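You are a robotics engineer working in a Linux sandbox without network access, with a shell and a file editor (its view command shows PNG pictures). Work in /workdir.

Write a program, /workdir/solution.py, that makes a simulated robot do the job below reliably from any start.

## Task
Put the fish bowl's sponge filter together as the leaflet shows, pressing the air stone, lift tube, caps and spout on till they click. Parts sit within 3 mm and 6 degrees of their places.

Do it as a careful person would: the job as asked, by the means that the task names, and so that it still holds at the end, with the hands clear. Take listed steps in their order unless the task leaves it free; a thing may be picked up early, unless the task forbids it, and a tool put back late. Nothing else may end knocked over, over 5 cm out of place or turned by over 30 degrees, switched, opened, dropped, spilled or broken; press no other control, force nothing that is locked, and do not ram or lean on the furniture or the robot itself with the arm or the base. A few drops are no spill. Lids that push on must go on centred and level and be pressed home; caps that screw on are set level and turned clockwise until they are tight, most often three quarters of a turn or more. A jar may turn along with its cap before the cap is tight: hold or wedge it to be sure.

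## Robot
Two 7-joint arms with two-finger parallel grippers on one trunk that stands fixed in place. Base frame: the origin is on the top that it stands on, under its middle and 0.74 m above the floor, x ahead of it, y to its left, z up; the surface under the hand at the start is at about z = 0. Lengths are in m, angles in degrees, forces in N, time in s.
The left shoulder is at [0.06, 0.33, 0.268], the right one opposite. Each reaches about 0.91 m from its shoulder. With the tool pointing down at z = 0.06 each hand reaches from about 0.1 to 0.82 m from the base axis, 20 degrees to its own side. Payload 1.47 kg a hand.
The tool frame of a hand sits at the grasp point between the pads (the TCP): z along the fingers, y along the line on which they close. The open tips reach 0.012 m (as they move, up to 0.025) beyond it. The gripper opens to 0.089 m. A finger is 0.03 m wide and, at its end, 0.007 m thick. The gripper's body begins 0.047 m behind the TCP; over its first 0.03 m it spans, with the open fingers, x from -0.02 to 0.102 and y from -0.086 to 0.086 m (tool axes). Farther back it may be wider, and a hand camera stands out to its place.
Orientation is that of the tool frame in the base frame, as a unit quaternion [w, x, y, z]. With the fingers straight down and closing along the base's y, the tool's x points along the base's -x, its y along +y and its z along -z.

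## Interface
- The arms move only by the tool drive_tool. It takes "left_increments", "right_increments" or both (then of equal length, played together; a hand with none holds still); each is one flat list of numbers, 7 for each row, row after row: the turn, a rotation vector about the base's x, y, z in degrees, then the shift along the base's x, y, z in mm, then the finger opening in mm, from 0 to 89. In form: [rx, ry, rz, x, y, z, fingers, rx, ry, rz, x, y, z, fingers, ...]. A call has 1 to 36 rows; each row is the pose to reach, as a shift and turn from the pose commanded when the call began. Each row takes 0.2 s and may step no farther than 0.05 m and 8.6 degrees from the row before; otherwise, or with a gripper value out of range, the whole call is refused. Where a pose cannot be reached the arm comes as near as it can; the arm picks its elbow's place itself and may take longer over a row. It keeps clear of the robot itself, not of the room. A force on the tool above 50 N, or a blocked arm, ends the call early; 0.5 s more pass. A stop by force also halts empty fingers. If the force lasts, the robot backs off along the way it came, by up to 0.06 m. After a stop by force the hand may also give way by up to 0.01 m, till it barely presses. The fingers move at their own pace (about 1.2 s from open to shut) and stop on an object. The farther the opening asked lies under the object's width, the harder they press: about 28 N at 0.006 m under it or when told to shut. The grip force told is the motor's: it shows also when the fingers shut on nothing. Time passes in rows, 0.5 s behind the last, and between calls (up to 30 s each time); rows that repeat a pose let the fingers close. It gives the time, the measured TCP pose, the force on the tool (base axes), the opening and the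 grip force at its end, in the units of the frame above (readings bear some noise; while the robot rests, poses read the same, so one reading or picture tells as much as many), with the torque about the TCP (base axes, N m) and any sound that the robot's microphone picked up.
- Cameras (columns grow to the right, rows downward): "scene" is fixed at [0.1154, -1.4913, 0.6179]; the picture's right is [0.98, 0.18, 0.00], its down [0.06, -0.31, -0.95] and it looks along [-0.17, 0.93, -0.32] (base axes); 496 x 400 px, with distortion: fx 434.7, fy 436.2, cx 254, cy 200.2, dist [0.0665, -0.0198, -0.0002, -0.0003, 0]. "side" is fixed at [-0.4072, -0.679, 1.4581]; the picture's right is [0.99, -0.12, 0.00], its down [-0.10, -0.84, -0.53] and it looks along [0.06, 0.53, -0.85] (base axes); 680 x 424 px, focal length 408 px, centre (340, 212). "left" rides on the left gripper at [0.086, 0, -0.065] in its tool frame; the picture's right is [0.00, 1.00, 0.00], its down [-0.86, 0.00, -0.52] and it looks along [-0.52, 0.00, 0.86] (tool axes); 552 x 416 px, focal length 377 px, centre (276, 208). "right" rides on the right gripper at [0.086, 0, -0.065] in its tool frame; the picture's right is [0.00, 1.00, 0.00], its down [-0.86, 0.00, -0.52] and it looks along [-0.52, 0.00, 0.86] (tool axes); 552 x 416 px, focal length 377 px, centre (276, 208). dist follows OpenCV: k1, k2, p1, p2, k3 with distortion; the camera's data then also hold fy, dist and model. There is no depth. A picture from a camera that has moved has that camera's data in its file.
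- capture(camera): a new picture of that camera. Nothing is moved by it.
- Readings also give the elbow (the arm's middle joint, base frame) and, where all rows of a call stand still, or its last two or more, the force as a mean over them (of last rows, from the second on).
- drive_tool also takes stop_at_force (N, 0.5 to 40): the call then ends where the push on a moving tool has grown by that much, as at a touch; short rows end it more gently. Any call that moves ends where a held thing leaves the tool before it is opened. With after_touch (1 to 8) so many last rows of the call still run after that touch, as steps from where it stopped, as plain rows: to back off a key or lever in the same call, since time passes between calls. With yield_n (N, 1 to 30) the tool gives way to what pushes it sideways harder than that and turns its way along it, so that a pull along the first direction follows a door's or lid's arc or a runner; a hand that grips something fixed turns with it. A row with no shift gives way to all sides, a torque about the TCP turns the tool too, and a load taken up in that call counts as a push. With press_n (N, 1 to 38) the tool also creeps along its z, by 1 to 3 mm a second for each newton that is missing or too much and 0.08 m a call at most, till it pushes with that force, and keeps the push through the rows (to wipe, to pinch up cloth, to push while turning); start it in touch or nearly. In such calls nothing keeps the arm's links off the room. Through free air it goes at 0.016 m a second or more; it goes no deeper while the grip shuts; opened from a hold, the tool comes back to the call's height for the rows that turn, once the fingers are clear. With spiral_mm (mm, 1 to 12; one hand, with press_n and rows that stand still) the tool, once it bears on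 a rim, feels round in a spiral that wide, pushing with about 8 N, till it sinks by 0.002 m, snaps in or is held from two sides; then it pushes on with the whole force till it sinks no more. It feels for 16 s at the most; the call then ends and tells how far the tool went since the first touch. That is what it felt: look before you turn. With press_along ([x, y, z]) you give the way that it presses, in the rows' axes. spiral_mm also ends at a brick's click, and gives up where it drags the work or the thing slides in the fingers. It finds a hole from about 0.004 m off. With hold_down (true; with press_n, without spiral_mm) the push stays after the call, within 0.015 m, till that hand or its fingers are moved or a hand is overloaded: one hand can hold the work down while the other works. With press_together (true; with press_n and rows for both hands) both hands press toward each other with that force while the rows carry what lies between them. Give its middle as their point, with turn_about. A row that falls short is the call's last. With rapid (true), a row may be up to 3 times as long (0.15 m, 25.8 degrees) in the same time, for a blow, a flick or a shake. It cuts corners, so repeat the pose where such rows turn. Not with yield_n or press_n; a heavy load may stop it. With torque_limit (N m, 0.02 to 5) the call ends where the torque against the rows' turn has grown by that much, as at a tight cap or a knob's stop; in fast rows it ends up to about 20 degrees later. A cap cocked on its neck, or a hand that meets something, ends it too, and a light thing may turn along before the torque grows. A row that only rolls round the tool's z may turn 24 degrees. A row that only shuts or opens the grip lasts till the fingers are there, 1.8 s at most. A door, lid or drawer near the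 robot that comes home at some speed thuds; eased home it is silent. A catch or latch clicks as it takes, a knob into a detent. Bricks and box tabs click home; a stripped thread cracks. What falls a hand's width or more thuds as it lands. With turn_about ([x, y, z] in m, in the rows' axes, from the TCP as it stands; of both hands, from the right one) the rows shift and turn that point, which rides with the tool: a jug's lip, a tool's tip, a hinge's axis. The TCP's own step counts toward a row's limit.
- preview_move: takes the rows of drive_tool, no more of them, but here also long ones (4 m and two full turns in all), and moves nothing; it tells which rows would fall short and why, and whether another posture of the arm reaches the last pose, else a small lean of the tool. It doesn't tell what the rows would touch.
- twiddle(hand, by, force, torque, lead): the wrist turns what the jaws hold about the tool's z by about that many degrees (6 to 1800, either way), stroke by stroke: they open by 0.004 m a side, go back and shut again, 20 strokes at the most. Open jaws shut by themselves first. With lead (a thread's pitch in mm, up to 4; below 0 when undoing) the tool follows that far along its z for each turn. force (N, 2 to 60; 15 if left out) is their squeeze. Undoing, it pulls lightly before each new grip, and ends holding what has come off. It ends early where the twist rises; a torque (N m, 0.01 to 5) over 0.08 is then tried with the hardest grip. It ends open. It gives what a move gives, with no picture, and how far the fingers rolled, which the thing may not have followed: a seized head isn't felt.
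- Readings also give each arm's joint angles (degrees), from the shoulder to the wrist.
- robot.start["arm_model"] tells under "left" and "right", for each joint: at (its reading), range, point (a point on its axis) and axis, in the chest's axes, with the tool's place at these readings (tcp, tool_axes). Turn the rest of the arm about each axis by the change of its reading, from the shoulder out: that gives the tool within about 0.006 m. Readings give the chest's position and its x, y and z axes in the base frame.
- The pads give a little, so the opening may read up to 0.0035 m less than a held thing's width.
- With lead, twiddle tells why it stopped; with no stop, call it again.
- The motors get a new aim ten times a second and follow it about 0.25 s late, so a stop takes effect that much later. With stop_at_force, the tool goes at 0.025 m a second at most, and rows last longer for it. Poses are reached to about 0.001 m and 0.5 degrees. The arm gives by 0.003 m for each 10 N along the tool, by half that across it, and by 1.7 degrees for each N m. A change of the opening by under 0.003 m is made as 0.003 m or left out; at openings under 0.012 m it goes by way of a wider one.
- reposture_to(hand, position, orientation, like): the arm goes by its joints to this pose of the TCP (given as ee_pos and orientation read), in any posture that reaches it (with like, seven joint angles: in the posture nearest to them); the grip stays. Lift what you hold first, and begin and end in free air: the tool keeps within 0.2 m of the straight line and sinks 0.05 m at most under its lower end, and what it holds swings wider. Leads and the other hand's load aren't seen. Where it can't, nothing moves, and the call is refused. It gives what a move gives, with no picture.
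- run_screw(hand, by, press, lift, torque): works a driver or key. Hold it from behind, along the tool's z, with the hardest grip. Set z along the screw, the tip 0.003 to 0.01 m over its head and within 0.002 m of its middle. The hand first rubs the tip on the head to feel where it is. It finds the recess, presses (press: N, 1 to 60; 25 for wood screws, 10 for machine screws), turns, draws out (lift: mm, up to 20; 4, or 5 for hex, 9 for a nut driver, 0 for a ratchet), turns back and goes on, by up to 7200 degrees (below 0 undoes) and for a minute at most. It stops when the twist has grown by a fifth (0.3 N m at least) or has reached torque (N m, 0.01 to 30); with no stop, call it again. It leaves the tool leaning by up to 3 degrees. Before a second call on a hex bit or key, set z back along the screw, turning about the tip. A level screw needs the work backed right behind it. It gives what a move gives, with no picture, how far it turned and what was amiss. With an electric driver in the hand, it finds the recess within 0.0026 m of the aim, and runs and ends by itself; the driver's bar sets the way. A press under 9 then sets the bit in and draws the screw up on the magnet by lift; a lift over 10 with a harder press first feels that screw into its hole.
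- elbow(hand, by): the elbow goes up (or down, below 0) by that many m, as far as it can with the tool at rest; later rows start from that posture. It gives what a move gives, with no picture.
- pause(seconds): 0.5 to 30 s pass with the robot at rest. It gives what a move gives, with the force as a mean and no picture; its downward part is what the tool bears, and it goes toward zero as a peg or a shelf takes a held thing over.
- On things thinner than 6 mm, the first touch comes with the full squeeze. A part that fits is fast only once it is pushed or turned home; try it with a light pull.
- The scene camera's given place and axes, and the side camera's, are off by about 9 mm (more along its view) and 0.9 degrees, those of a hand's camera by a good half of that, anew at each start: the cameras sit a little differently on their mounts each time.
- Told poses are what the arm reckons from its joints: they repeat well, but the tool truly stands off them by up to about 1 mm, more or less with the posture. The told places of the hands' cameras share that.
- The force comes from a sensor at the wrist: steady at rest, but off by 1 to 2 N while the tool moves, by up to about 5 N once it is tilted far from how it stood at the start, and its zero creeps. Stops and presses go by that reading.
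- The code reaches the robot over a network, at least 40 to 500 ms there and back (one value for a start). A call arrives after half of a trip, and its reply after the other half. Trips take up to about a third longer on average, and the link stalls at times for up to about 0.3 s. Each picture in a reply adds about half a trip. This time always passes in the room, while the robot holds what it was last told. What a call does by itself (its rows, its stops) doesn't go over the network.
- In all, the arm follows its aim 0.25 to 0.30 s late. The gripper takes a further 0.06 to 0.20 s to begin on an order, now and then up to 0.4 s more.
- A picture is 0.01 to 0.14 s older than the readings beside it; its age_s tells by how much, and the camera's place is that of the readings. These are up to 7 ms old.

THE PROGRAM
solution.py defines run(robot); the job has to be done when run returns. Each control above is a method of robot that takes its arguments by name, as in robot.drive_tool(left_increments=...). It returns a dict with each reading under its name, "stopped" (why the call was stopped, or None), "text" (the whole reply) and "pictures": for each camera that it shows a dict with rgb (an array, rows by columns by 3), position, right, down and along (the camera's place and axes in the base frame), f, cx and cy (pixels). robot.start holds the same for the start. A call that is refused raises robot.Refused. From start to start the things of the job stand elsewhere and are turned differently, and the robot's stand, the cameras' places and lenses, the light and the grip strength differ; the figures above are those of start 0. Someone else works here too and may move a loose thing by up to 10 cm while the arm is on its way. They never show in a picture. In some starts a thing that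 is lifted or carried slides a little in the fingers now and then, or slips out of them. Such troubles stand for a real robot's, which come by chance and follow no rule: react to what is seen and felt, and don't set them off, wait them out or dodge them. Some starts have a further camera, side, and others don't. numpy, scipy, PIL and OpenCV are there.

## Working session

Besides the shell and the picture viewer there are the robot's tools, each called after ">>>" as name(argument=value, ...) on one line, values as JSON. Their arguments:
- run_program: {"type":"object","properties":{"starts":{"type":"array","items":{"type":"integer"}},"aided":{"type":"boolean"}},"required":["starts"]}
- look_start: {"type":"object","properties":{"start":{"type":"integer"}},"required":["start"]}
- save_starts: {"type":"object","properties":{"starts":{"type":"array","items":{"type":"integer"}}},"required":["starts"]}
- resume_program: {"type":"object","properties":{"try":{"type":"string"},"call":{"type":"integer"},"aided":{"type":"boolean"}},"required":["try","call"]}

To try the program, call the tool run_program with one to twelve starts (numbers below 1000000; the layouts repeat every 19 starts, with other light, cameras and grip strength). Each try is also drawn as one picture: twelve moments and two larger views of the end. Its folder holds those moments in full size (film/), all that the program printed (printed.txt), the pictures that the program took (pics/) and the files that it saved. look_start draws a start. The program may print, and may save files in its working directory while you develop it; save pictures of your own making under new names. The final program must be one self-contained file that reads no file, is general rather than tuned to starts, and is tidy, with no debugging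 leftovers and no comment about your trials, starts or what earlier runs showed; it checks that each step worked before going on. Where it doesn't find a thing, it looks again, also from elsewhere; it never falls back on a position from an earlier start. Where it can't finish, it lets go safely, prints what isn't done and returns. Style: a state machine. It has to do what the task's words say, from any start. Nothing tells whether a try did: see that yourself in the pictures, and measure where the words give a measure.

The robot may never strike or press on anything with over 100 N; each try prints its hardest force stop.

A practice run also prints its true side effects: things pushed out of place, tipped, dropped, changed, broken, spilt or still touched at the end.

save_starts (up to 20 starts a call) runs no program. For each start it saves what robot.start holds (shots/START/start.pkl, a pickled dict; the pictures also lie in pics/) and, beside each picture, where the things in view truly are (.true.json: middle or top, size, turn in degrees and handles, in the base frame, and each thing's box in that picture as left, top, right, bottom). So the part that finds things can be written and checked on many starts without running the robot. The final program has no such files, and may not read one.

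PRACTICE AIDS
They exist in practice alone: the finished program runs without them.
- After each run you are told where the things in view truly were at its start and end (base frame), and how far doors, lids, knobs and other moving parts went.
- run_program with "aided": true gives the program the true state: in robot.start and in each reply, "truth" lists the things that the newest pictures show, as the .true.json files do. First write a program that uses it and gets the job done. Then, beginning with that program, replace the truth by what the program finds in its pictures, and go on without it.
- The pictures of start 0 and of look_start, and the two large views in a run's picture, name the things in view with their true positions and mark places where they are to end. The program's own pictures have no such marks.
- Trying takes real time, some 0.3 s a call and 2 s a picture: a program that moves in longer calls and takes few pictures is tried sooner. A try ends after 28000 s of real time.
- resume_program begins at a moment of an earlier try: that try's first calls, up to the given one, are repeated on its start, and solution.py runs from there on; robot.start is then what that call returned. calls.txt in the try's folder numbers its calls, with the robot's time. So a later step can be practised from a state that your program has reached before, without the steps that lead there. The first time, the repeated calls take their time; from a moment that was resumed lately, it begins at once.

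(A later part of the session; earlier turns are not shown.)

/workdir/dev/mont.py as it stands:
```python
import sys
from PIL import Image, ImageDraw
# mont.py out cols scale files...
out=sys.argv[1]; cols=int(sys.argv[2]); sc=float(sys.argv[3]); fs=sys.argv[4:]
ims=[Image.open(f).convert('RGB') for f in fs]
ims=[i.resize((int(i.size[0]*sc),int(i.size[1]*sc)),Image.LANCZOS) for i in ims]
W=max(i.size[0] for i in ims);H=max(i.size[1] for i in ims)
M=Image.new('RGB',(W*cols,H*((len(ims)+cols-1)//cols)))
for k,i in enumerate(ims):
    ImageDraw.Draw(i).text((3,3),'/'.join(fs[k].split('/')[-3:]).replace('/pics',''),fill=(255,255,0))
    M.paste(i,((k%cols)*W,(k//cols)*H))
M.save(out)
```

```bash
cd /workdir; ls; ls dev runs; cat dev/base0.py; cat dev/measure.py; cat solution.py
```

```text
dev
pics
runs
shots
showtruth.py
solution.py
start0
dev:
base0.py
d1.npy
m1.py
m2.py
m3.py
m4.py
measure.py
mont.py
short.py
showlog.py

runs:
002_start1
003_start1
004_start1
005_start1
006_start1
007_start1
008_start1
009_start1
010_start1
import numpy as np, cv2, time, pickle, os
from scipy.spatial.transform import Rotation as Rot
from PIL import Image

def q2R(q): return Rot.from_quat([q[1],q[2],q[3],q[0]]).as_matrix()
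def R2q(R):
    x,y,z,w=Rot.from_matrix(R).as_quat(); return [float(w),float(x),float(y),float(z)]
def rot(axis,deg):
    a=np.array(axis,float); return Rot.from_rotvec(a/np.linalg.norm(a)*np.radians(deg)).as_matrix()
DOWN=np.diag([-1.,1,-1])
def down(yaw=0,pitch=0): return rot([0,0,1],yaw)@rot([0,1,0],pitch)@DOWN
CAM=np.array([0.086,0,-0.065]); ALONG=np.array([-0.5177,0,0.8556])
class Arm:
    def __init__(s,robot,name):
        s.r=robot; s.n=name; st=robot.start
        s.p=np.array(st[name+'_ee_pos']); s.R=q2R(st[name+'_orientation']); s.g=min(89,st[name+'_gripper_width']*1000); s.last=st
    def rows(s,p,R,g,step,astep):
        rv=Rot.from_matrix(R@s.R.T).as_rotvec(degrees=True); d=p-s.p
        n=int(max(1,np.ceil(np.linalg.norm(d)/step),np.ceil(np.linalg.norm(rv)/astep)))
        return [list(rv*k/n)+list(d*1000*k/n)+[g] for k in range(1,n+1)]
    def move(s,p=None,R=None,g=None,step=0.03,astep=8,hold=0,**kw):
        p=s.p if p is None else np.array(p,float); R=s.R if R is None else R; g=s.g if g is None else g
        rows=s.rows(p,R,g,step,astep); rows+=[rows[-1]]*hold
        assert len(rows)<=36,len(rows)
        o=s.r.drive_tool(**{s.n+'_increments':[float(v) for r in rows for v in r]},**kw)
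        s.last=o; s.g=g
        if o['stopped'] or kw:
            s.p=np.array(o[s.n+'_ee_pos']); s.R=q2R(o[s.n+'_orientation'])
        else: s.p=p; s.R=R
        m=np.array(o[s.n+'_ee_pos'])
        print(s.n,'t',o['time'],'goal',np.round(p,4),'at',m,'ang',round(np.degrees(Rot.from_matrix(q2R(o[s.n+'_orientation'])@R.T).magnitude()),2),'F',o[s.n+'_force'],'w',o[s.n+'_gripper_width'],'gf',o[s.n+'_grasp_force'],'q',o[s.n+'_joint angles'],'stop',o['stopped'],list(o.get('pictures',{})))
        return o
    def look(s,target,dist,R):
        cam=np.array(target)-R@ALONG*dist
        s.move(cam-R@CAM,R)
        return s.r.capture(camera=s.n)
LOG=[]
def snap(robot,cam,tag=''):
    o=robot.capture(camera=cam)
    LOG.append(dict(tag=tag,cam=cam,o=o))
    pickle.dump(LOG,open('log.pkl','wb'))
    return o
def look(a,target,dist,R,tag=''):
    cam=np.array(target)-R@ALONG*dist
    a.move(cam-R@CAM,R,hold=2)
    return snap(a.r,a.n,tag)
def reach(w):
    y=0.035465-(0.0888-w)/2; return 0.012+np.sqrt(0.055**2-y*y)-0.042039
def extra(o):
    ks=[l for l in o['text'].split('\n') if not any(l.startswith(p) for p in('time','left_','right_','chest','left j','right j'))]
    if ks: print('    TEXT',ks)
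_m=Arm.move
def _mv(s,*a,**k):
    o=_m(s,*a,**k); extra(o); return o
Arm.move=_mv
def tip(a,p,R,w,**k): return a.move(np.array(p)-R[:,2]*reach(w),R,**k)
def tr(o,*names):
    print('    TRUTH',[(t['name'],t['centre'],t['yaw'],t['tilt'],t['foot_top_z']) for t in o['truth'] if any(n in t['name'] for n in names)])
import numpy as np, cv2, pickle, json
from scipy.spatial.transform import Rotation as Rot
from scipy.optimize import least_squares
from PIL import Image
class V:
    def __init__(s,p):
        s.rgb=p['rgb']; s.R=np.array([p['right'],p['down'],p['along']],float).T
        u,_,vt=np.linalg.svd(s.R); s.R=u@vt
        s.p=np.array(p['position'],float); s.f=p['f']; s.c=np.array([p['cx'],p['cy']])-0.5
        s.im=cv2.GaussianBlur(s.rgb.astype(np.float32),(0,0),0.7)
    def pose(s,d): return s.R@Rot.from_rotvec(d[3:]).as_matrix(), s.p+s.R@d[:3]
    def proj(s,X,d):
        R,p=s.pose(d); Y=(X-p)@R; return Y[:,:2]/Y[:,2:]*s.f+s.c
    def ray(s,uv,d):
        R,p=s.pose(d); r=R@np.r_[(np.array(uv)-s.c)/s.f,1]; return p,r/np.linalg.norm(r)
def loadv(png):
    p=json.load(open(png[:-4]+'.json')); p['rgb']=np.array(Image.open(png).convert('RGB')); return V(p)
def search(v,uv,n,r):
    t=np.arange(-r-1,r+1.01,0.5); tg=n[:,::-1]*[1,-1]
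    prof=0
    for k in(-1,0,1):
        P=(uv[:,None]+t[None,:,None]*n[:,None]+k*tg[:,None]).astype(np.float32)
        prof=prof+cv2.remap(v.im,P[...,0],P[...,1],cv2.INTER_CUBIC)/3
    g=np.linalg.norm(prof[:,2:]-prof[:,:-2],axis=2); tt=t[1:-1]
    pk=(g[:,1:-1]>=g[:,:-2])&(g[:,1:-1]>=g[:,2:])
    sc=g[:,1:-1]*pk*np.exp(-0.5*(tt[1:-1]/r)**2); i=sc.argmax(1)+1; a=np.arange(len(i))
    den=g[a,i-1]-2*g[a,i]+g[a,i+1]
    off=tt[i]+0.25*(g[a,i-1]-g[a,i+1])/np.minimum(den,-1e-6)
    ok=(sc.max(1)>4)&(uv[:,0]>4)&(uv[:,0]<547)&(uv[:,1]>4)&(uv[:,1]<411)
    return off,ok
def line(a,b,n):
    s=(np.arange(n)+.5)/n; a=np.array(a,float);b=np.array(b,float); return a+s[:,None]*(b-a),np.tile((b-a)/np.linalg.norm(b-a),(n,1))
def circ(c,r,n,a0=0,a1=2*np.pi):
    a=a0+(a1-a0)*(np.arange(n)+.5)/n; return np.array(c)+r*np.c_[np.cos(a),np.sin(a),0*a],np.c_[-np.sin(a),np.cos(a),0*a]
def fit(views,model,x0,radii,free=None,draw=None,dfun=None):
    x=np.array(x0,float); free=list(range(len(x))) if free is None else free
    for r in radii:
        cor=[]
        for v in views:
            d=dfun(x); X,T=model(x,v.pose(d)[1],v,x); uv=v.proj(X,d); t=v.proj(X+1e-4*T,d)-uv; t/=np.linalg.norm(t,axis=1)[:,None]; n=t[:,::-1]*[1,-1]
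            off,ok=search(v,uv,n,r); cor.append((uv+off[:,None]*n,n,ok))
        xr=x.copy()
        def res(z):
            y=x.copy(); y[free]=z; d=dfun(y)
            return np.concatenate([((v.proj(model(y,v.pose(dfun(xr))[1],v,xr)[0],d)-c[0])*c[1]).sum(1)[c[2]] for v,c in zip(views,cor)])
        o=least_squares(res,x[free],loss='cauchy',f_scale=max(0.4,r/5),x_scale=0.001,max_nfev=15); x[free]=o.x
    print('n',len(o.fun),'med',np.median(abs(o.fun)).round(3))
    if draw:
        out=[]
        for v in views:
            d=dfun(x); uv=v.proj(model(x,v.pose(d)[1],v,x)[0],d); c=uv.mean(0); h=max(30,int(np.abs(uv-c).max()*1.15)); k=400/(2*h)
            M=np.array([[k,0,200-k*c[0]],[0,k,200-k*c[1]]]); im=cv2.warpAffine(v.rgb,M,(400,400),flags=cv2.INTER_CUBIC)
            for p in (uv-c)*k+200: cv2.circle(im,(int(p[0]*16),int(p[1]*16)),14,(255,0,0),-1,cv2.LINE_AA,4)
            out.append(im)
        while len(out)%4: out.append(out[0]*0)
        Image.fromarray(np.vstack([np.hstack(out[i:i+4]) for i in range(0,len(out),4)])).save(draw)
    return x
import numpy as np, cv2, time, pickle, os
from scipy.spatial.transform import Rotation as Rot
from PIL import Image

def q2R(q): return Rot.from_quat([q[1],q[2],q[3],q[0]]).as_matrix()
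def R2q(R):
    x,y,z,w=Rot.from_matrix(R).as_quat(); return [float(w),float(x),float(y),float(z)]
def rot(axis,deg):
    a=np.array(axis,float); return Rot.from_rotvec(a/np.linalg.norm(a)*np.radians(deg)).as_matrix()
DOWN=np.diag([-1.,1,-1])
def down(yaw=0,pitch=0): return rot([0,0,1],yaw)@rot([0,1,0],pitch)@DOWN
CAM=np.array([0.086,0,-0.065]); ALONG=np.array([-0.5177,0,0.8556])
class Arm:
    def __init__(s,robot,name):
        s.r=robot; s.n=name; st=robot.start
        s.p=np.array(st[name+'_ee_pos']); s.R=q2R(st[name+'_orientation']); s.g=min(89,st[name+'_gripper_width']*1000); s.last=st
    def rows(s,p,R,g,step,astep):
        rv=Rot.from_matrix(R@s.R.T).as_rotvec(degrees=True); d=p-s.p
        n=int(max(1,np.ceil(np.linalg.norm(d)/step),np.ceil(np.linalg.norm(rv)/astep)))
        return [list(rv*k/n)+list(d*1000*k/n)+[g] for k in range(1,n+1)]
    def move(s,p=None,R=None,g=None,step=0.03,astep=8,hold=0,**kw):
        p=s.p if p is None else np.array(p,float); R=s.R if R is None else R; g=s.g if g is None else g
        rows=s.rows(p,R,g,step,astep); rows+=[rows[-1]]*hold
        assert len(rows)<=36,len(rows)
        o=s.r.drive_tool(**{s.n+'_increments':[float(v) for r in rows for v in r]},**kw)
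        s.last=o; s.g=g
        if o['stopped'] or kw:
            s.p=np.array(o[s.n+'_ee_pos']); s.R=q2R(o[s.n+'_orientation'])
        else: s.p=p; s.R=R
        m=np.array(o[s.n+'_ee_pos'])
        print(s.n,'t',o['time'],'goal',np.round(p,4),'at',m,'ang',round(np.degrees(Rot.from_matrix(q2R(o[s.n+'_orientation'])@R.T).magnitude()),2),'F',o[s.n+'_force'],'w',o[s.n+'_gripper_width'],'gf',o[s.n+'_grasp_force'],'q',o[s.n+'_joint angles'],'stop',o['stopped'],list(o.get('pictures',{})))
        return o
    def look(s,target,dist,R):
        cam=np.array(target)-R@ALONG*dist
        s.move(cam-R@CAM,R)
        return s.r.capture(camera=s.n)
LOG=[]
def snap(robot,cam,tag=''):
    o=robot.capture(camera=cam)
    LOG.append(dict(tag=tag,cam=cam,o=o))
    pickle.dump(LOG,open('log.pkl','wb'))
    return o
def look(a,target,dist,R,tag=''):
    cam=np.array(target)-R@ALONG*dist
    a.move(cam-R@CAM,R,hold=2)
    return snap(a.r,a.n,tag)
def reach(w):
    y=0.035465-(0.0888-w)/2; return 0.012+np.sqrt(0.055**2-y*y)-0.042039
def extra(o):
    ks=[l for l in o['text'].split('\n') if not any(l.startswith(p) for p in('time','left_','right_','chest','left j','right j'))]
    if ks: print('    TEXT',ks)
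_m=Arm.move
def _mv(s,*a,**k):
    o=_m(s,*a,**k); extra(o); return o
Arm.move=_mv
def tip(a,p,R,w,**k): return a.move(np.array(p)-R[:,2]*reach(w),R,**k)
def tr(o,*names):
    print('    TRUTH',[(t['name'],t['centre'],t['yaw'],t['tilt'],t['foot_top_z']) for t in o['truth'] if any(n in t['name'] for n in names)])
def run(robot):
    L=Arm(robot,'left'); A=Arm(robot,'right')
    L.move([0.30,0.40,0.33])
    def pv(a,p,R):
        rows=a.rows(np.array(p),R,a.g,.05,8.5)
        o=robot.preview_move(**{a.n+'_increments':[float(v) for r in rows for v in r]}); return o
    o=pv(A,[.3,0,.1],down(-90)); print(o)
    print(pv(A,[.14,-.16,.04],down(-90)))
    print(pv(A,[.12,-.22,.04],down(-90)))
    print(pv(A,[.17,.263,.04],down(-170)))
    print(pv(A,[.09,0,.04],down(-90)))
    o=robot.reposture_to(hand='right',position=[.3,-.1,.25],orientation=R2q(down(-250)),like=[44,-10,0,130,0,60,110]); print(o['text'])
    o=robot.reposture_to(hand='right',position=[.3,-.1,.25],orientation=R2q(down(-20)),like=[44,-10,0,130,0,60,-110]); print(o['text'])
    o=robot.pause(seconds=.5); print(o['text'])
    A.p=np.array([.3,-.1,.25]); A.R=down(-20)
    A.move([.42,-.3,.25],down(-60)); A.move([.5,-.35,.25],down(-180)); A.move([.5,-.42,.2],down(-270)); 
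    A.move([.55,-.42,.16],down(-270,-45)); snap(robot,'right')
```

```bash
cd /workdir; cat showtruth.py; python3 showtruth.py 0 1 2 | cut -c1-200; cat shots/0/pics/000_right.json; python3 -c "
import pickle
s=pickle.load(open('shots/0/start.pkl','rb'))
for k,v in s.items():
    if k=='pictures': print(k,{c:[kk for kk in vv] for c,vv in v.items()})
    elif k=='text': print(k, len(v))
    else: print(k,v)
"
```

```text
import json,glob,sys
for s in map(int,sys.argv[1:]):
    seen={}
    for f in sorted(glob.glob(f'shots/{s}/pics/*.true.json')):
        for t in json.load(open(f))['things']:
            seen[(t['name'],tuple(t.get('centre',t.get('top',()))))]=t
    print('== start',s)
    for k in sorted(seen):
        t=seen[k]
        if 'size' not in t: print('  ',t); continue
        print('  %-22s'%t['name'],*t['centre'],'|',*( t['size'] if not any(w in t['name'] for w in ('sponge','strainer','spout','lift','stone','foot')) else []),'|',t['yaw'],t['tilt'],{a:b for a,b in t.items() if a not in('name','centre','size','yaw','tilt','foot_top_z','box')} or '')
== start 0
  beige work board       0.31 0.025 0.014 | 0.52 0.22 0.027 | -90.0 0 
  candle cup             0.31 0.345 0.026 | 0.03 0.03 0.034 | -90.0 0 
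  candle cup             0.39 0.345 0.026 | 0.03 0.03 0.034 | -90.0 0 
  coarse filter sponge   0.19 0.21 0.022 | | -113.0 20 
  coarse filter sponge   0.265 0.26 0.025 | | -8.0 0 
  drip dish              0.4 0.42 0.016 | 0.054 0.054 0.014 | -90.0 0 
  filter foot            0.336 0.025 0.028 | | -90.0 0 
  filter leaflet         0.549 0.078 0.133 | 0.42 0.193 0.265 | -88.0 0 
  filter spout           0.169 -0.091 0.011 | | -115.0 90 
  fine filter sponge     0.182 0.002 0.02 | | 103.0 15 
  fine filter sponge     0.435 -0.252 0.016 | | -29.0 0 
  lift tube              0.365 -0.08 0.058 | | -90.0 0 
  strainer cap           0.248 -0.149 0.016 | | -167.0 0 
  strainer cap           0.328 0.297 0.016 | | 123.0 0 
  strainer tube          0.305 0.13 0.055 | | -90.0 0 
  strainer tube          0.365 0.13 0.055 | | -90.0 0 
== start 1
  candle cup             0.28 0.295 0.026 | 0.03 0.03 0.034 | -90.0 0 
  candle cup             0.36 0.295 0.026 | 0.03 0.03 0.034 | -90.0 0 
  candle cup             0.44 0.295 0.026 | 0.03 0.03 0.034 | -90.0 0 
  coarse filter sponge   0.264 0.207 0.025 | | -128.0 0 
  coarse filter sponge   0.342 0.195 0.025 | | 54.0 0 
  drip dish              0.365 0.37 0.016 | 0.054 0.054 0.014 | -90.0 0 
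  drip dish              0.45 0.37 0.016 | 0.054 0.054 0.014 | -90.0 0 
  filter foot            0.386 -0.025 0.028 | | -90.0 0 
  filter spout           0.278 0.1 0.023 | | 58.0 0 
  fine filter sponge     0.239 -0.265 0.021 | | 76.0 20 
  fine filter sponge     0.447 -0.189 0.025 | | -9.0 0 
  lift tube              0.415 -0.13 0.058 | | -90.0 0 
  strainer cap           0.267 -0.049 0.016 | | -71.0 0 
  strainer cap           0.311 0.047 0.016 | | 78.0 0 
  strainer tube          0.355 0.08 0.055 | | -90.0 0 
  strainer tube          0.415 0.08 0.055 | | -90.0 0 
== start 2
  air stone              0.189 -0.143 0.014 | | 56.0 90 
  candle cup             0.26 0.395 0.026 | 0.03 0.03 0.034 | -90.0 0 
  candle cup             0.34 0.395 0.026 | 0.03 0.03 0.034 | -90.0 0 
  coarse filter sponge   0.13 0.157 0.02 | | 81.0 14 
  coarse filter sponge   0.17 0.263 0.025 | | 6.0 0 
  filter foot            0.286 0.075 0.028 | | -90.0 0 
  filter leaflet         0.495 0.071 0.133 | 0.42 0.193 0.265 | -90.0 0 
  filter spout           0.188 0.069 0.023 | | 68.0 0 
  fine filter sponge     0.261 -0.043 0.025 | | -23.0 0 
  fine filter sponge     0.268 -0.197 0.021 | | -113.0 19 
  lift tube              0.315 -0.03 0.058 | | -90.0 0 
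   {'name': 'second window handle', 'centre': [0.679, 0.356, 0.537], 'handles': [[0.671, 0.356, 0.498]], 'moves': 'turns', 'axis': [-1.0, 0.0, 0.0], 'pivot': [0.713, 0.356, 0.578], 'now': 0.0, 'shut_o
  strainer cap           0.131 -0.027 0.007 | | 120.0 0 
  strainer cap           0.362 0.246 0.016 | | -106.0 0 
  strainer tube          0.255 0.18 0.055 | | -90.0 0 
  strainer tube          0.315 0.18 0.055 | | -90.0 0 
{"position": [0.3609, -0.2777, 0.3281], "right": [-0.0007, 1.0, -0.0033], "down": [0.855, 0.0023, 0.5186], "along": [0.5186, -0.0024, -0.855], "f": 377.2, "cx": 276.0, "cy": 208.0, "age_s": 0.019}stopped None
text 704
time 0.0
left_ee_pos [0.4316, 0.1677, 0.2952]
left_orientation [0.0, 0.0, 1.0, 0.0]
left_force [0.0, 0.0, 0.0]
left_torque [0.0, 0.0, 0.0]
left_gripper_width 0.0888
left_grasp_force 0.0
left_joint angles [39.6, -14.7, -14.2, 120.7, -3.7, 73.6, -153.1]
left_elbow [0.0491, 0.3561, 0.5639]
right_ee_pos [0.4484, -0.278, 0.264]
right_orientation [0.001, 0.0, 1.0, 0.0]
right_force [0.0, 0.0, 0.0]
right_torque [0.0, 0.0, 0.0]
right_gripper_width 0.0888
right_grasp_force 0.0
right_joint angles [84.4, -41.3, -60.1, 125.3, -35.5, 80.4, -141.5]
right_elbow [0.0889, -0.507, 0.506]
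chest position [0.0003, -0.0002, 0.268]
chest axes [[1.0, 0.0004, 0.0], [-0.0004, 1.0, 0.0], [0.0, 0.0, 1.0]]
pictures {'scene': ['position', 'right', 'down', 'along', 'f', 'cx', 'cy', 'fy', 'dist', 'model', 'age_s', 'rgb'], 'right': ['position', 'right', 'down', 'along', 'f', 'cx', 'cy', 'age_s', 'rgb'], 'left': ['position', 'right', 'down', 'along', 'f', 'cx', 'cy', 'age_s', 'rgb'], 'side': ['position', 'right', 'down', 'along', 'f', 'cx', 'cy', 'age_s', 'rgb']}
arm_model {'left': {'at': [39.55, -14.7, -14.16, 120.69, -3.72, 73.6, -153.09], 'range': [[-175.0, 175.0], [-116.0, 118.0], [-175.0, 175.0], [-3.0, 181.0], [-175.0, 175.0], [-95.0, 178.0], [-175.0, 175.0]], 'point': [[0.06, 0.33, 0.0], [0.06, 0.33, 0.0], [0.0027, 0.3774, 0.2834], [0.0488, 0.3559, 0.2964], [0.3636, 0.2019, 0.274], [0.3636, 0.2019, 0.274], [0.4314, 0.1676, 0.177]], 'axis': [[0.0, 0.0, -1.0], [0.6368, 0.7711, 0.0], [0.1957, -0.1616, -0.9673], [0.4349, 0.8983, -0.0621], [-0.8557, 0.4338, 0.282], [0.4522, 0.8919, 0.0001], [-0.0003, 0.0, 1.0]], 'slides': [False, False, False, False, False, False, False], 'tcp': [0.4315, 0.1676, 0.0272], 'tool_axes': [[-1.0, -0.0004, -0.0003], [-0.0004, 1.0, 0.0], [0.0003, 0.0, -1.0]]}, 'right': {'at': [84.38, -41.26, -60.11, 125.3, -35.47, 80.38, -141.47], 'range': [[-175.0, 175.0], [-116.0, 118.0], [-175.0, 175.0], [-3.0, 181.0], [-175.0, 175.0], [-95.0, 178.0], [-175.0, 175.0]], 'point': [[0.06, -0.33, 0.0], [0.06, -0.33, 0.0], [0.0411, -0.5223, 0.2203], [0.0883, -0.5072, 0.2375], [0.3887, -0.3254, 0.2429], [0.3887, -0.3254, 0.2429], [0.4483, -0.2781, 0.146]], 'axis': [[0.0, 0.0, 1.0], [-0.9952, 0.0979, 0.0], [-0.0646, -0.6563, 0.7517], [-0.4321, 0.6974, 0.5717], [0.7714, 0.6142, -0.1662], [-0.623, 0.7823, -0.0006], [0.0011, 0.0002, -1.0]], 'slides': [False, False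, False, False, False, False, False], 'tcp': [0.4485, -0.278, -0.0038], 'tool_axes': [[-1.0, 0.0, -0.0011], [0.0, 1.0, 0.0002], [0.0011, 0.0002, -1.0]]}}
```

View /workdir/start0/pics/000_side.png

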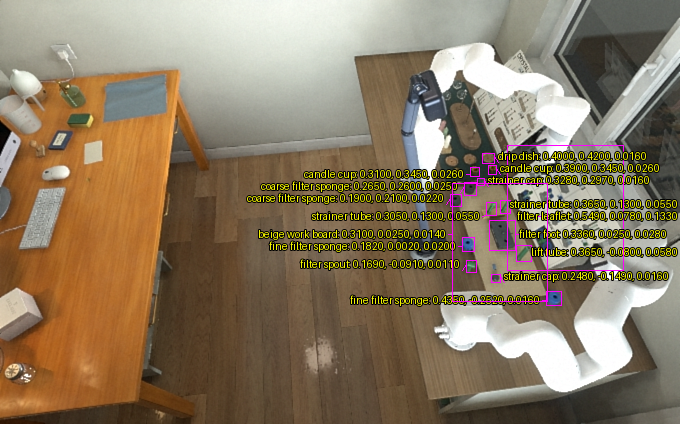

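```bash
cd /workdir; ls runs/003_start1/pics runs/005_start1/pics runs/007_start1 pics; python3 - <<'E'
import json,glob
for s in range(19):
    seen={}
    for f in sorted(glob.glob(f'shots/{s}/pics/*.true.json')):
        for t in json.load(open(f))['things']:
            if 'size' in t: seen[(t['name'],tuple(t['centre']))]=t
    ft=[t for t in seen.values() if t['name']=='filter foot'][0]
    out=[]
    for t in seen.values():
        n=t['name']
        k={'air stone':'ST','filter spout':'SP','strainer cap':'cap','coarse filter sponge':'C','fine filter sponge':'F'}.get(n)
        if k: out.append(f"{k}({t['centre'][0]:.3f},{t['centre'][1]:.3f},{t['centre'][2]*1000:.0f}"+(f",y{t['yaw']:.0f}" if k in('ST','SP') else '')+(f",t{t['tilt']}" if t['tilt'] else '')+")")
    print(s,'foot',ft['centre'][:2],' '.join(sorted(out)))
E
```

```text
pics:
a.png
b.png
l00.png
l01.png
l02.png
l03.png
l04.png
l05.png
l06.png
l07.png
l08.png
l09.png
l10.png
l11.png
l12.png
l13.png
l14.png
l15.png
l16.png
l17.png
l18.png
l19.png
l20.png
l21.png
l22.png
m_hand.png
m_scene.png
m_side.png

runs/003_start1/pics:
000_left.json
000_left.png
000_right.json
000_right.png
000_scene.json
000_scene.png
000_side.json
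000_side.png
003_right.json
003_right.png
006_right.json
006_right.png
008_right.json
008_right.png
011_right.json
011_right.png
014_right.json
014_right.png
017_right.json
017_right.png
019_right.json
019_right.png
021_right.json
021_right.png
024_right.json
024_right.png
027_right.json
027_right.png
030_right.json
030_right.png
033_right.json
033_right.png
036_right.json
036_right.png

runs/005_start1/pics:
000_left.json
000_left.png
000_right.json
000_right.png
000_scene.json
000_scene.png
000_side.json
000_side.png
005_right.json
005_right.png
007_right.json
007_right.png
010_right.json
010_right.png
012_right.json
012_right.png
020_right.json
020_right.png
026_right.json
026_right.png
029_right.json
029_right.png
031_right.json
031_right.png
033_right.json
033_right.png
038_right.json
038_right.png

runs/007_start1:
calls.txt
film
film.png
log.pkl
pics
printed.txt
solution.py
0 foot [0.336, 0.025] C(0.190,0.210,22,t20) C(0.265,0.260,25) F(0.182,0.002,20,t15) F(0.435,-0.252,16) SP(0.169,-0.091,11,y-115,t90) cap(0.248,-0.149,16) cap(0.328,0.297,16)
1 foot [0.386, -0.025] C(0.264,0.207,25) C(0.342,0.195,25) F(0.239,-0.265,21,t20) F(0.447,-0.189,25) SP(0.278,0.100,23,y58) cap(0.267,-0.049,16) cap(0.311,0.047,16)
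2 foot [0.286, 0.075] C(0.130,0.157,20,t14) C(0.170,0.263,25) F(0.261,-0.043,25) F(0.268,-0.197,21,t19) SP(0.188,0.069,23,y68) ST(0.189,-0.143,14,y56,t90) cap(0.131,-0.027,7) cap(0.362,0.246,16)
3 foot [0.286, -0.025] C(0.197,0.184,25) C(0.356,0.241,25) F(0.130,-0.056,20,t14) F(0.309,-0.307,20,t13) SP(0.240,-0.131,23,y-111) ST(0.264,-0.234,14,y9,t90) cap(0.130,0.018,7) cap(0.180,-0.163,16)Traceback (most recent call last):
  File "<stdin>", line 7, in <module>
IndexError: list index out of range
```

```bash
cd /workdir; python3 dev/mont.py pics/a.png 3 1 runs/003_start1/pics/003_right.png runs/003_start1/pics/006_right.png runs/003_start1/pics/008_right.png runs/003_start1/pics/011_right.png runs/003_start1/pics/014_right.png runs/003_start1/pics/017_right.png runs/003_start1/pics/019_right.png runs/003_start1/pics/021_right.png runs/003_start1/pics/024_right.png; python3 - <<'E'
import json,glob
for s in range(19):
    seen={}
    for f in sorted(glob.glob(f'shots/{s}/pics/*.true.json')):
        for t in json.load(open(f))['things']:
            if 'size' in t: seen[(t['name'],tuple(t['centre']))]=t
    ft=[t for t in seen.values() if t['name']=='filter foot']
    out=[]
    for t in seen.values():
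        n=t['name']
        k={'air stone':'ST','filter spout':'SP','strainer cap':'cap','coarse filter sponge':'C','fine filter sponge':'F'}.get(n)
        if k: out.append(f"{k}({t['centre'][0]*1000:.0f},{t['centre'][1]*1000:.0f},{t['centre'][2]*1000:.0f}"+(f",y{t['yaw']:.0f}" if k in('ST','SP') else '')+(f",t{t['tilt']}" if t['tilt'] else '')+")")
    print(s,'foot',ft[0]['centre'][:2] if ft else None,' '.join(sorted(out)))
E
```

```text
0 foot [0.336, 0.025] C(190,210,22,t20) C(265,260,25) F(182,2,20,t15) F(435,-252,16) SP(169,-91,11,y-115,t90) cap(248,-149,16) cap(328,297,16)
1 foot [0.386, -0.025] C(264,207,25) C(342,195,25) F(239,-265,21,t20) F(447,-189,25) SP(278,100,23,y58) cap(267,-49,16) cap(311,47,16)
2 foot [0.286, 0.075] C(130,157,20,t14) C(170,263,25) F(261,-43,25) F(268,-197,21,t19) SP(188,69,23,y68) ST(189,-143,14,y56,t90) cap(131,-27,7) cap(362,246,16)
3 foot [0.286, -0.025] C(197,184,25) C(356,241,25) F(130,-56,20,t14) F(309,-307,20,t13) SP(240,-131,23,y-111) ST(264,-234,14,y9,t90) cap(130,18,7) cap(180,-163,16)
4 foot None C(218,282,25) C(333,301,25) F(220,-152,25) F(326,-104,25) SP(128,-45,11,y-79,t90) ST(162,-72,14,y-11,t90) cap(145,113,13,t36) cap(171,166,16)
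5 foot None C(246,283,25) C(369,198,25) F(182,-92,20,t15) F(418,-254,20,t15) SP(242,-10,23,y127) ST(301,-209,14,y-139,t90) cap(218,142,16) cap(400,297,12,t20)
6 foot [0.386, 0.025] C(272,223,25) C(382,283,25) F(230,121,20,t14) F(484,-245,20,t15) SP(302,1,23,y-165) ST(257,-252,5,y91,t90) cap(267,290,13,t40) cap(462,163,16)
7 foot [0.386, 0.125] C(227,361,20,t13) C(369,350,25) F(231,191,20,t14) F(369,-131,25) SP(219,-93,11,y-92,t90) ST(485,283,5,y-65,t91) cap(300,107,16) cap(468,350,16)
8 foot [0.386, 0.025] C(305,-33,25) C(379,195,25) F(253,-196,25) F(453,-133,25) SP(366,-260,11,y45,t90) cap(243,149,13,t31) cap(262,69,16)
9 foot None C(219,91,25) C(257,301,25) F(297,-201,21,t16) F(409,-254,16) SP(180,-20,14,y-17) ST(241,241,14,y126,t90) cap(182,-100,7) cap(246,30,16)
10 foot [0.336, 0.025] C(188,-7,21,t19) C(213,225,25) F(189,-195,22,t20) F(347,-249,21,t17) SP(303,-141,23,y-13) ST(403,245,14,y2,t90) cap(228,-86,16) cap(336,276,16)
11 foot [0.336, 0.025] C(203,204,25) C(342,249,25) F(238,-146,25) F(405,-216,25) SP(227,-249,14,y-143) ST(360,191,14,y-22,t90) cap(291,251,16) cap(307,-166,16)
12 foot [0.386, -0.025] C(278,129,25) C(308,197,25) F(293,-217,25) F(511,-288,16) SP(229,-106,14,y-40) ST(256,-2,14,y21,t90) cap(243,200,12,t30) cap(423,241,13,t35)
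13 foot [0.336, 0.125] C(270,304,25) C(343,366,25) F(279,-143,22,t24) F(372,-191,16) SP(226,40,23,y10) ST(187,-120,5,y178,t90) cap(215,212,16) cap(243,110,16)
14 foot [0.386, -0.075] C(332,179,25) C(440,166,25) F(273,-276,25) F(444,-293,25) SP(224,-73,11,y-102,t90) ST(313,-194,14,y-152,t90) cap(269,50,16) cap(455,69,16)
15 foot [0.286, -0.075] C(142,-159,22,t23) C(162,152,25) F(222,-184,25) F(354,-311,25) SP(127,-33,15,y-86,t24) ST(348,141,14,y-9,t90) cap(175,13,16) cap(200,72,16)
16 foot [0.286, 0.075] C(165,69,25) C(197,253,25) F(187,-144,25) F(336,-156,25) SP(221,-79,23,y66) ST(311,228,14,y-7,t90) cap(131,134,7) cap(285,341,13,t34)
17 foot [0.386, 0.125] C(229,282,20,t13) C(292,159,25) F(275,81,25) F(416,-117,25) SP(269,2,23,y28) ST(337,-27,14,y-119,t90) cap(310,260,16) cap(446,289,16)
18 foot None C(271,86,25) C(354,231,25) F(269,-213,25) F(400,-187,25) SP(281,-109,23,y61) ST(306,-68,14,y-109,t90) cap(443,248,16) cap(459,76,16)
```

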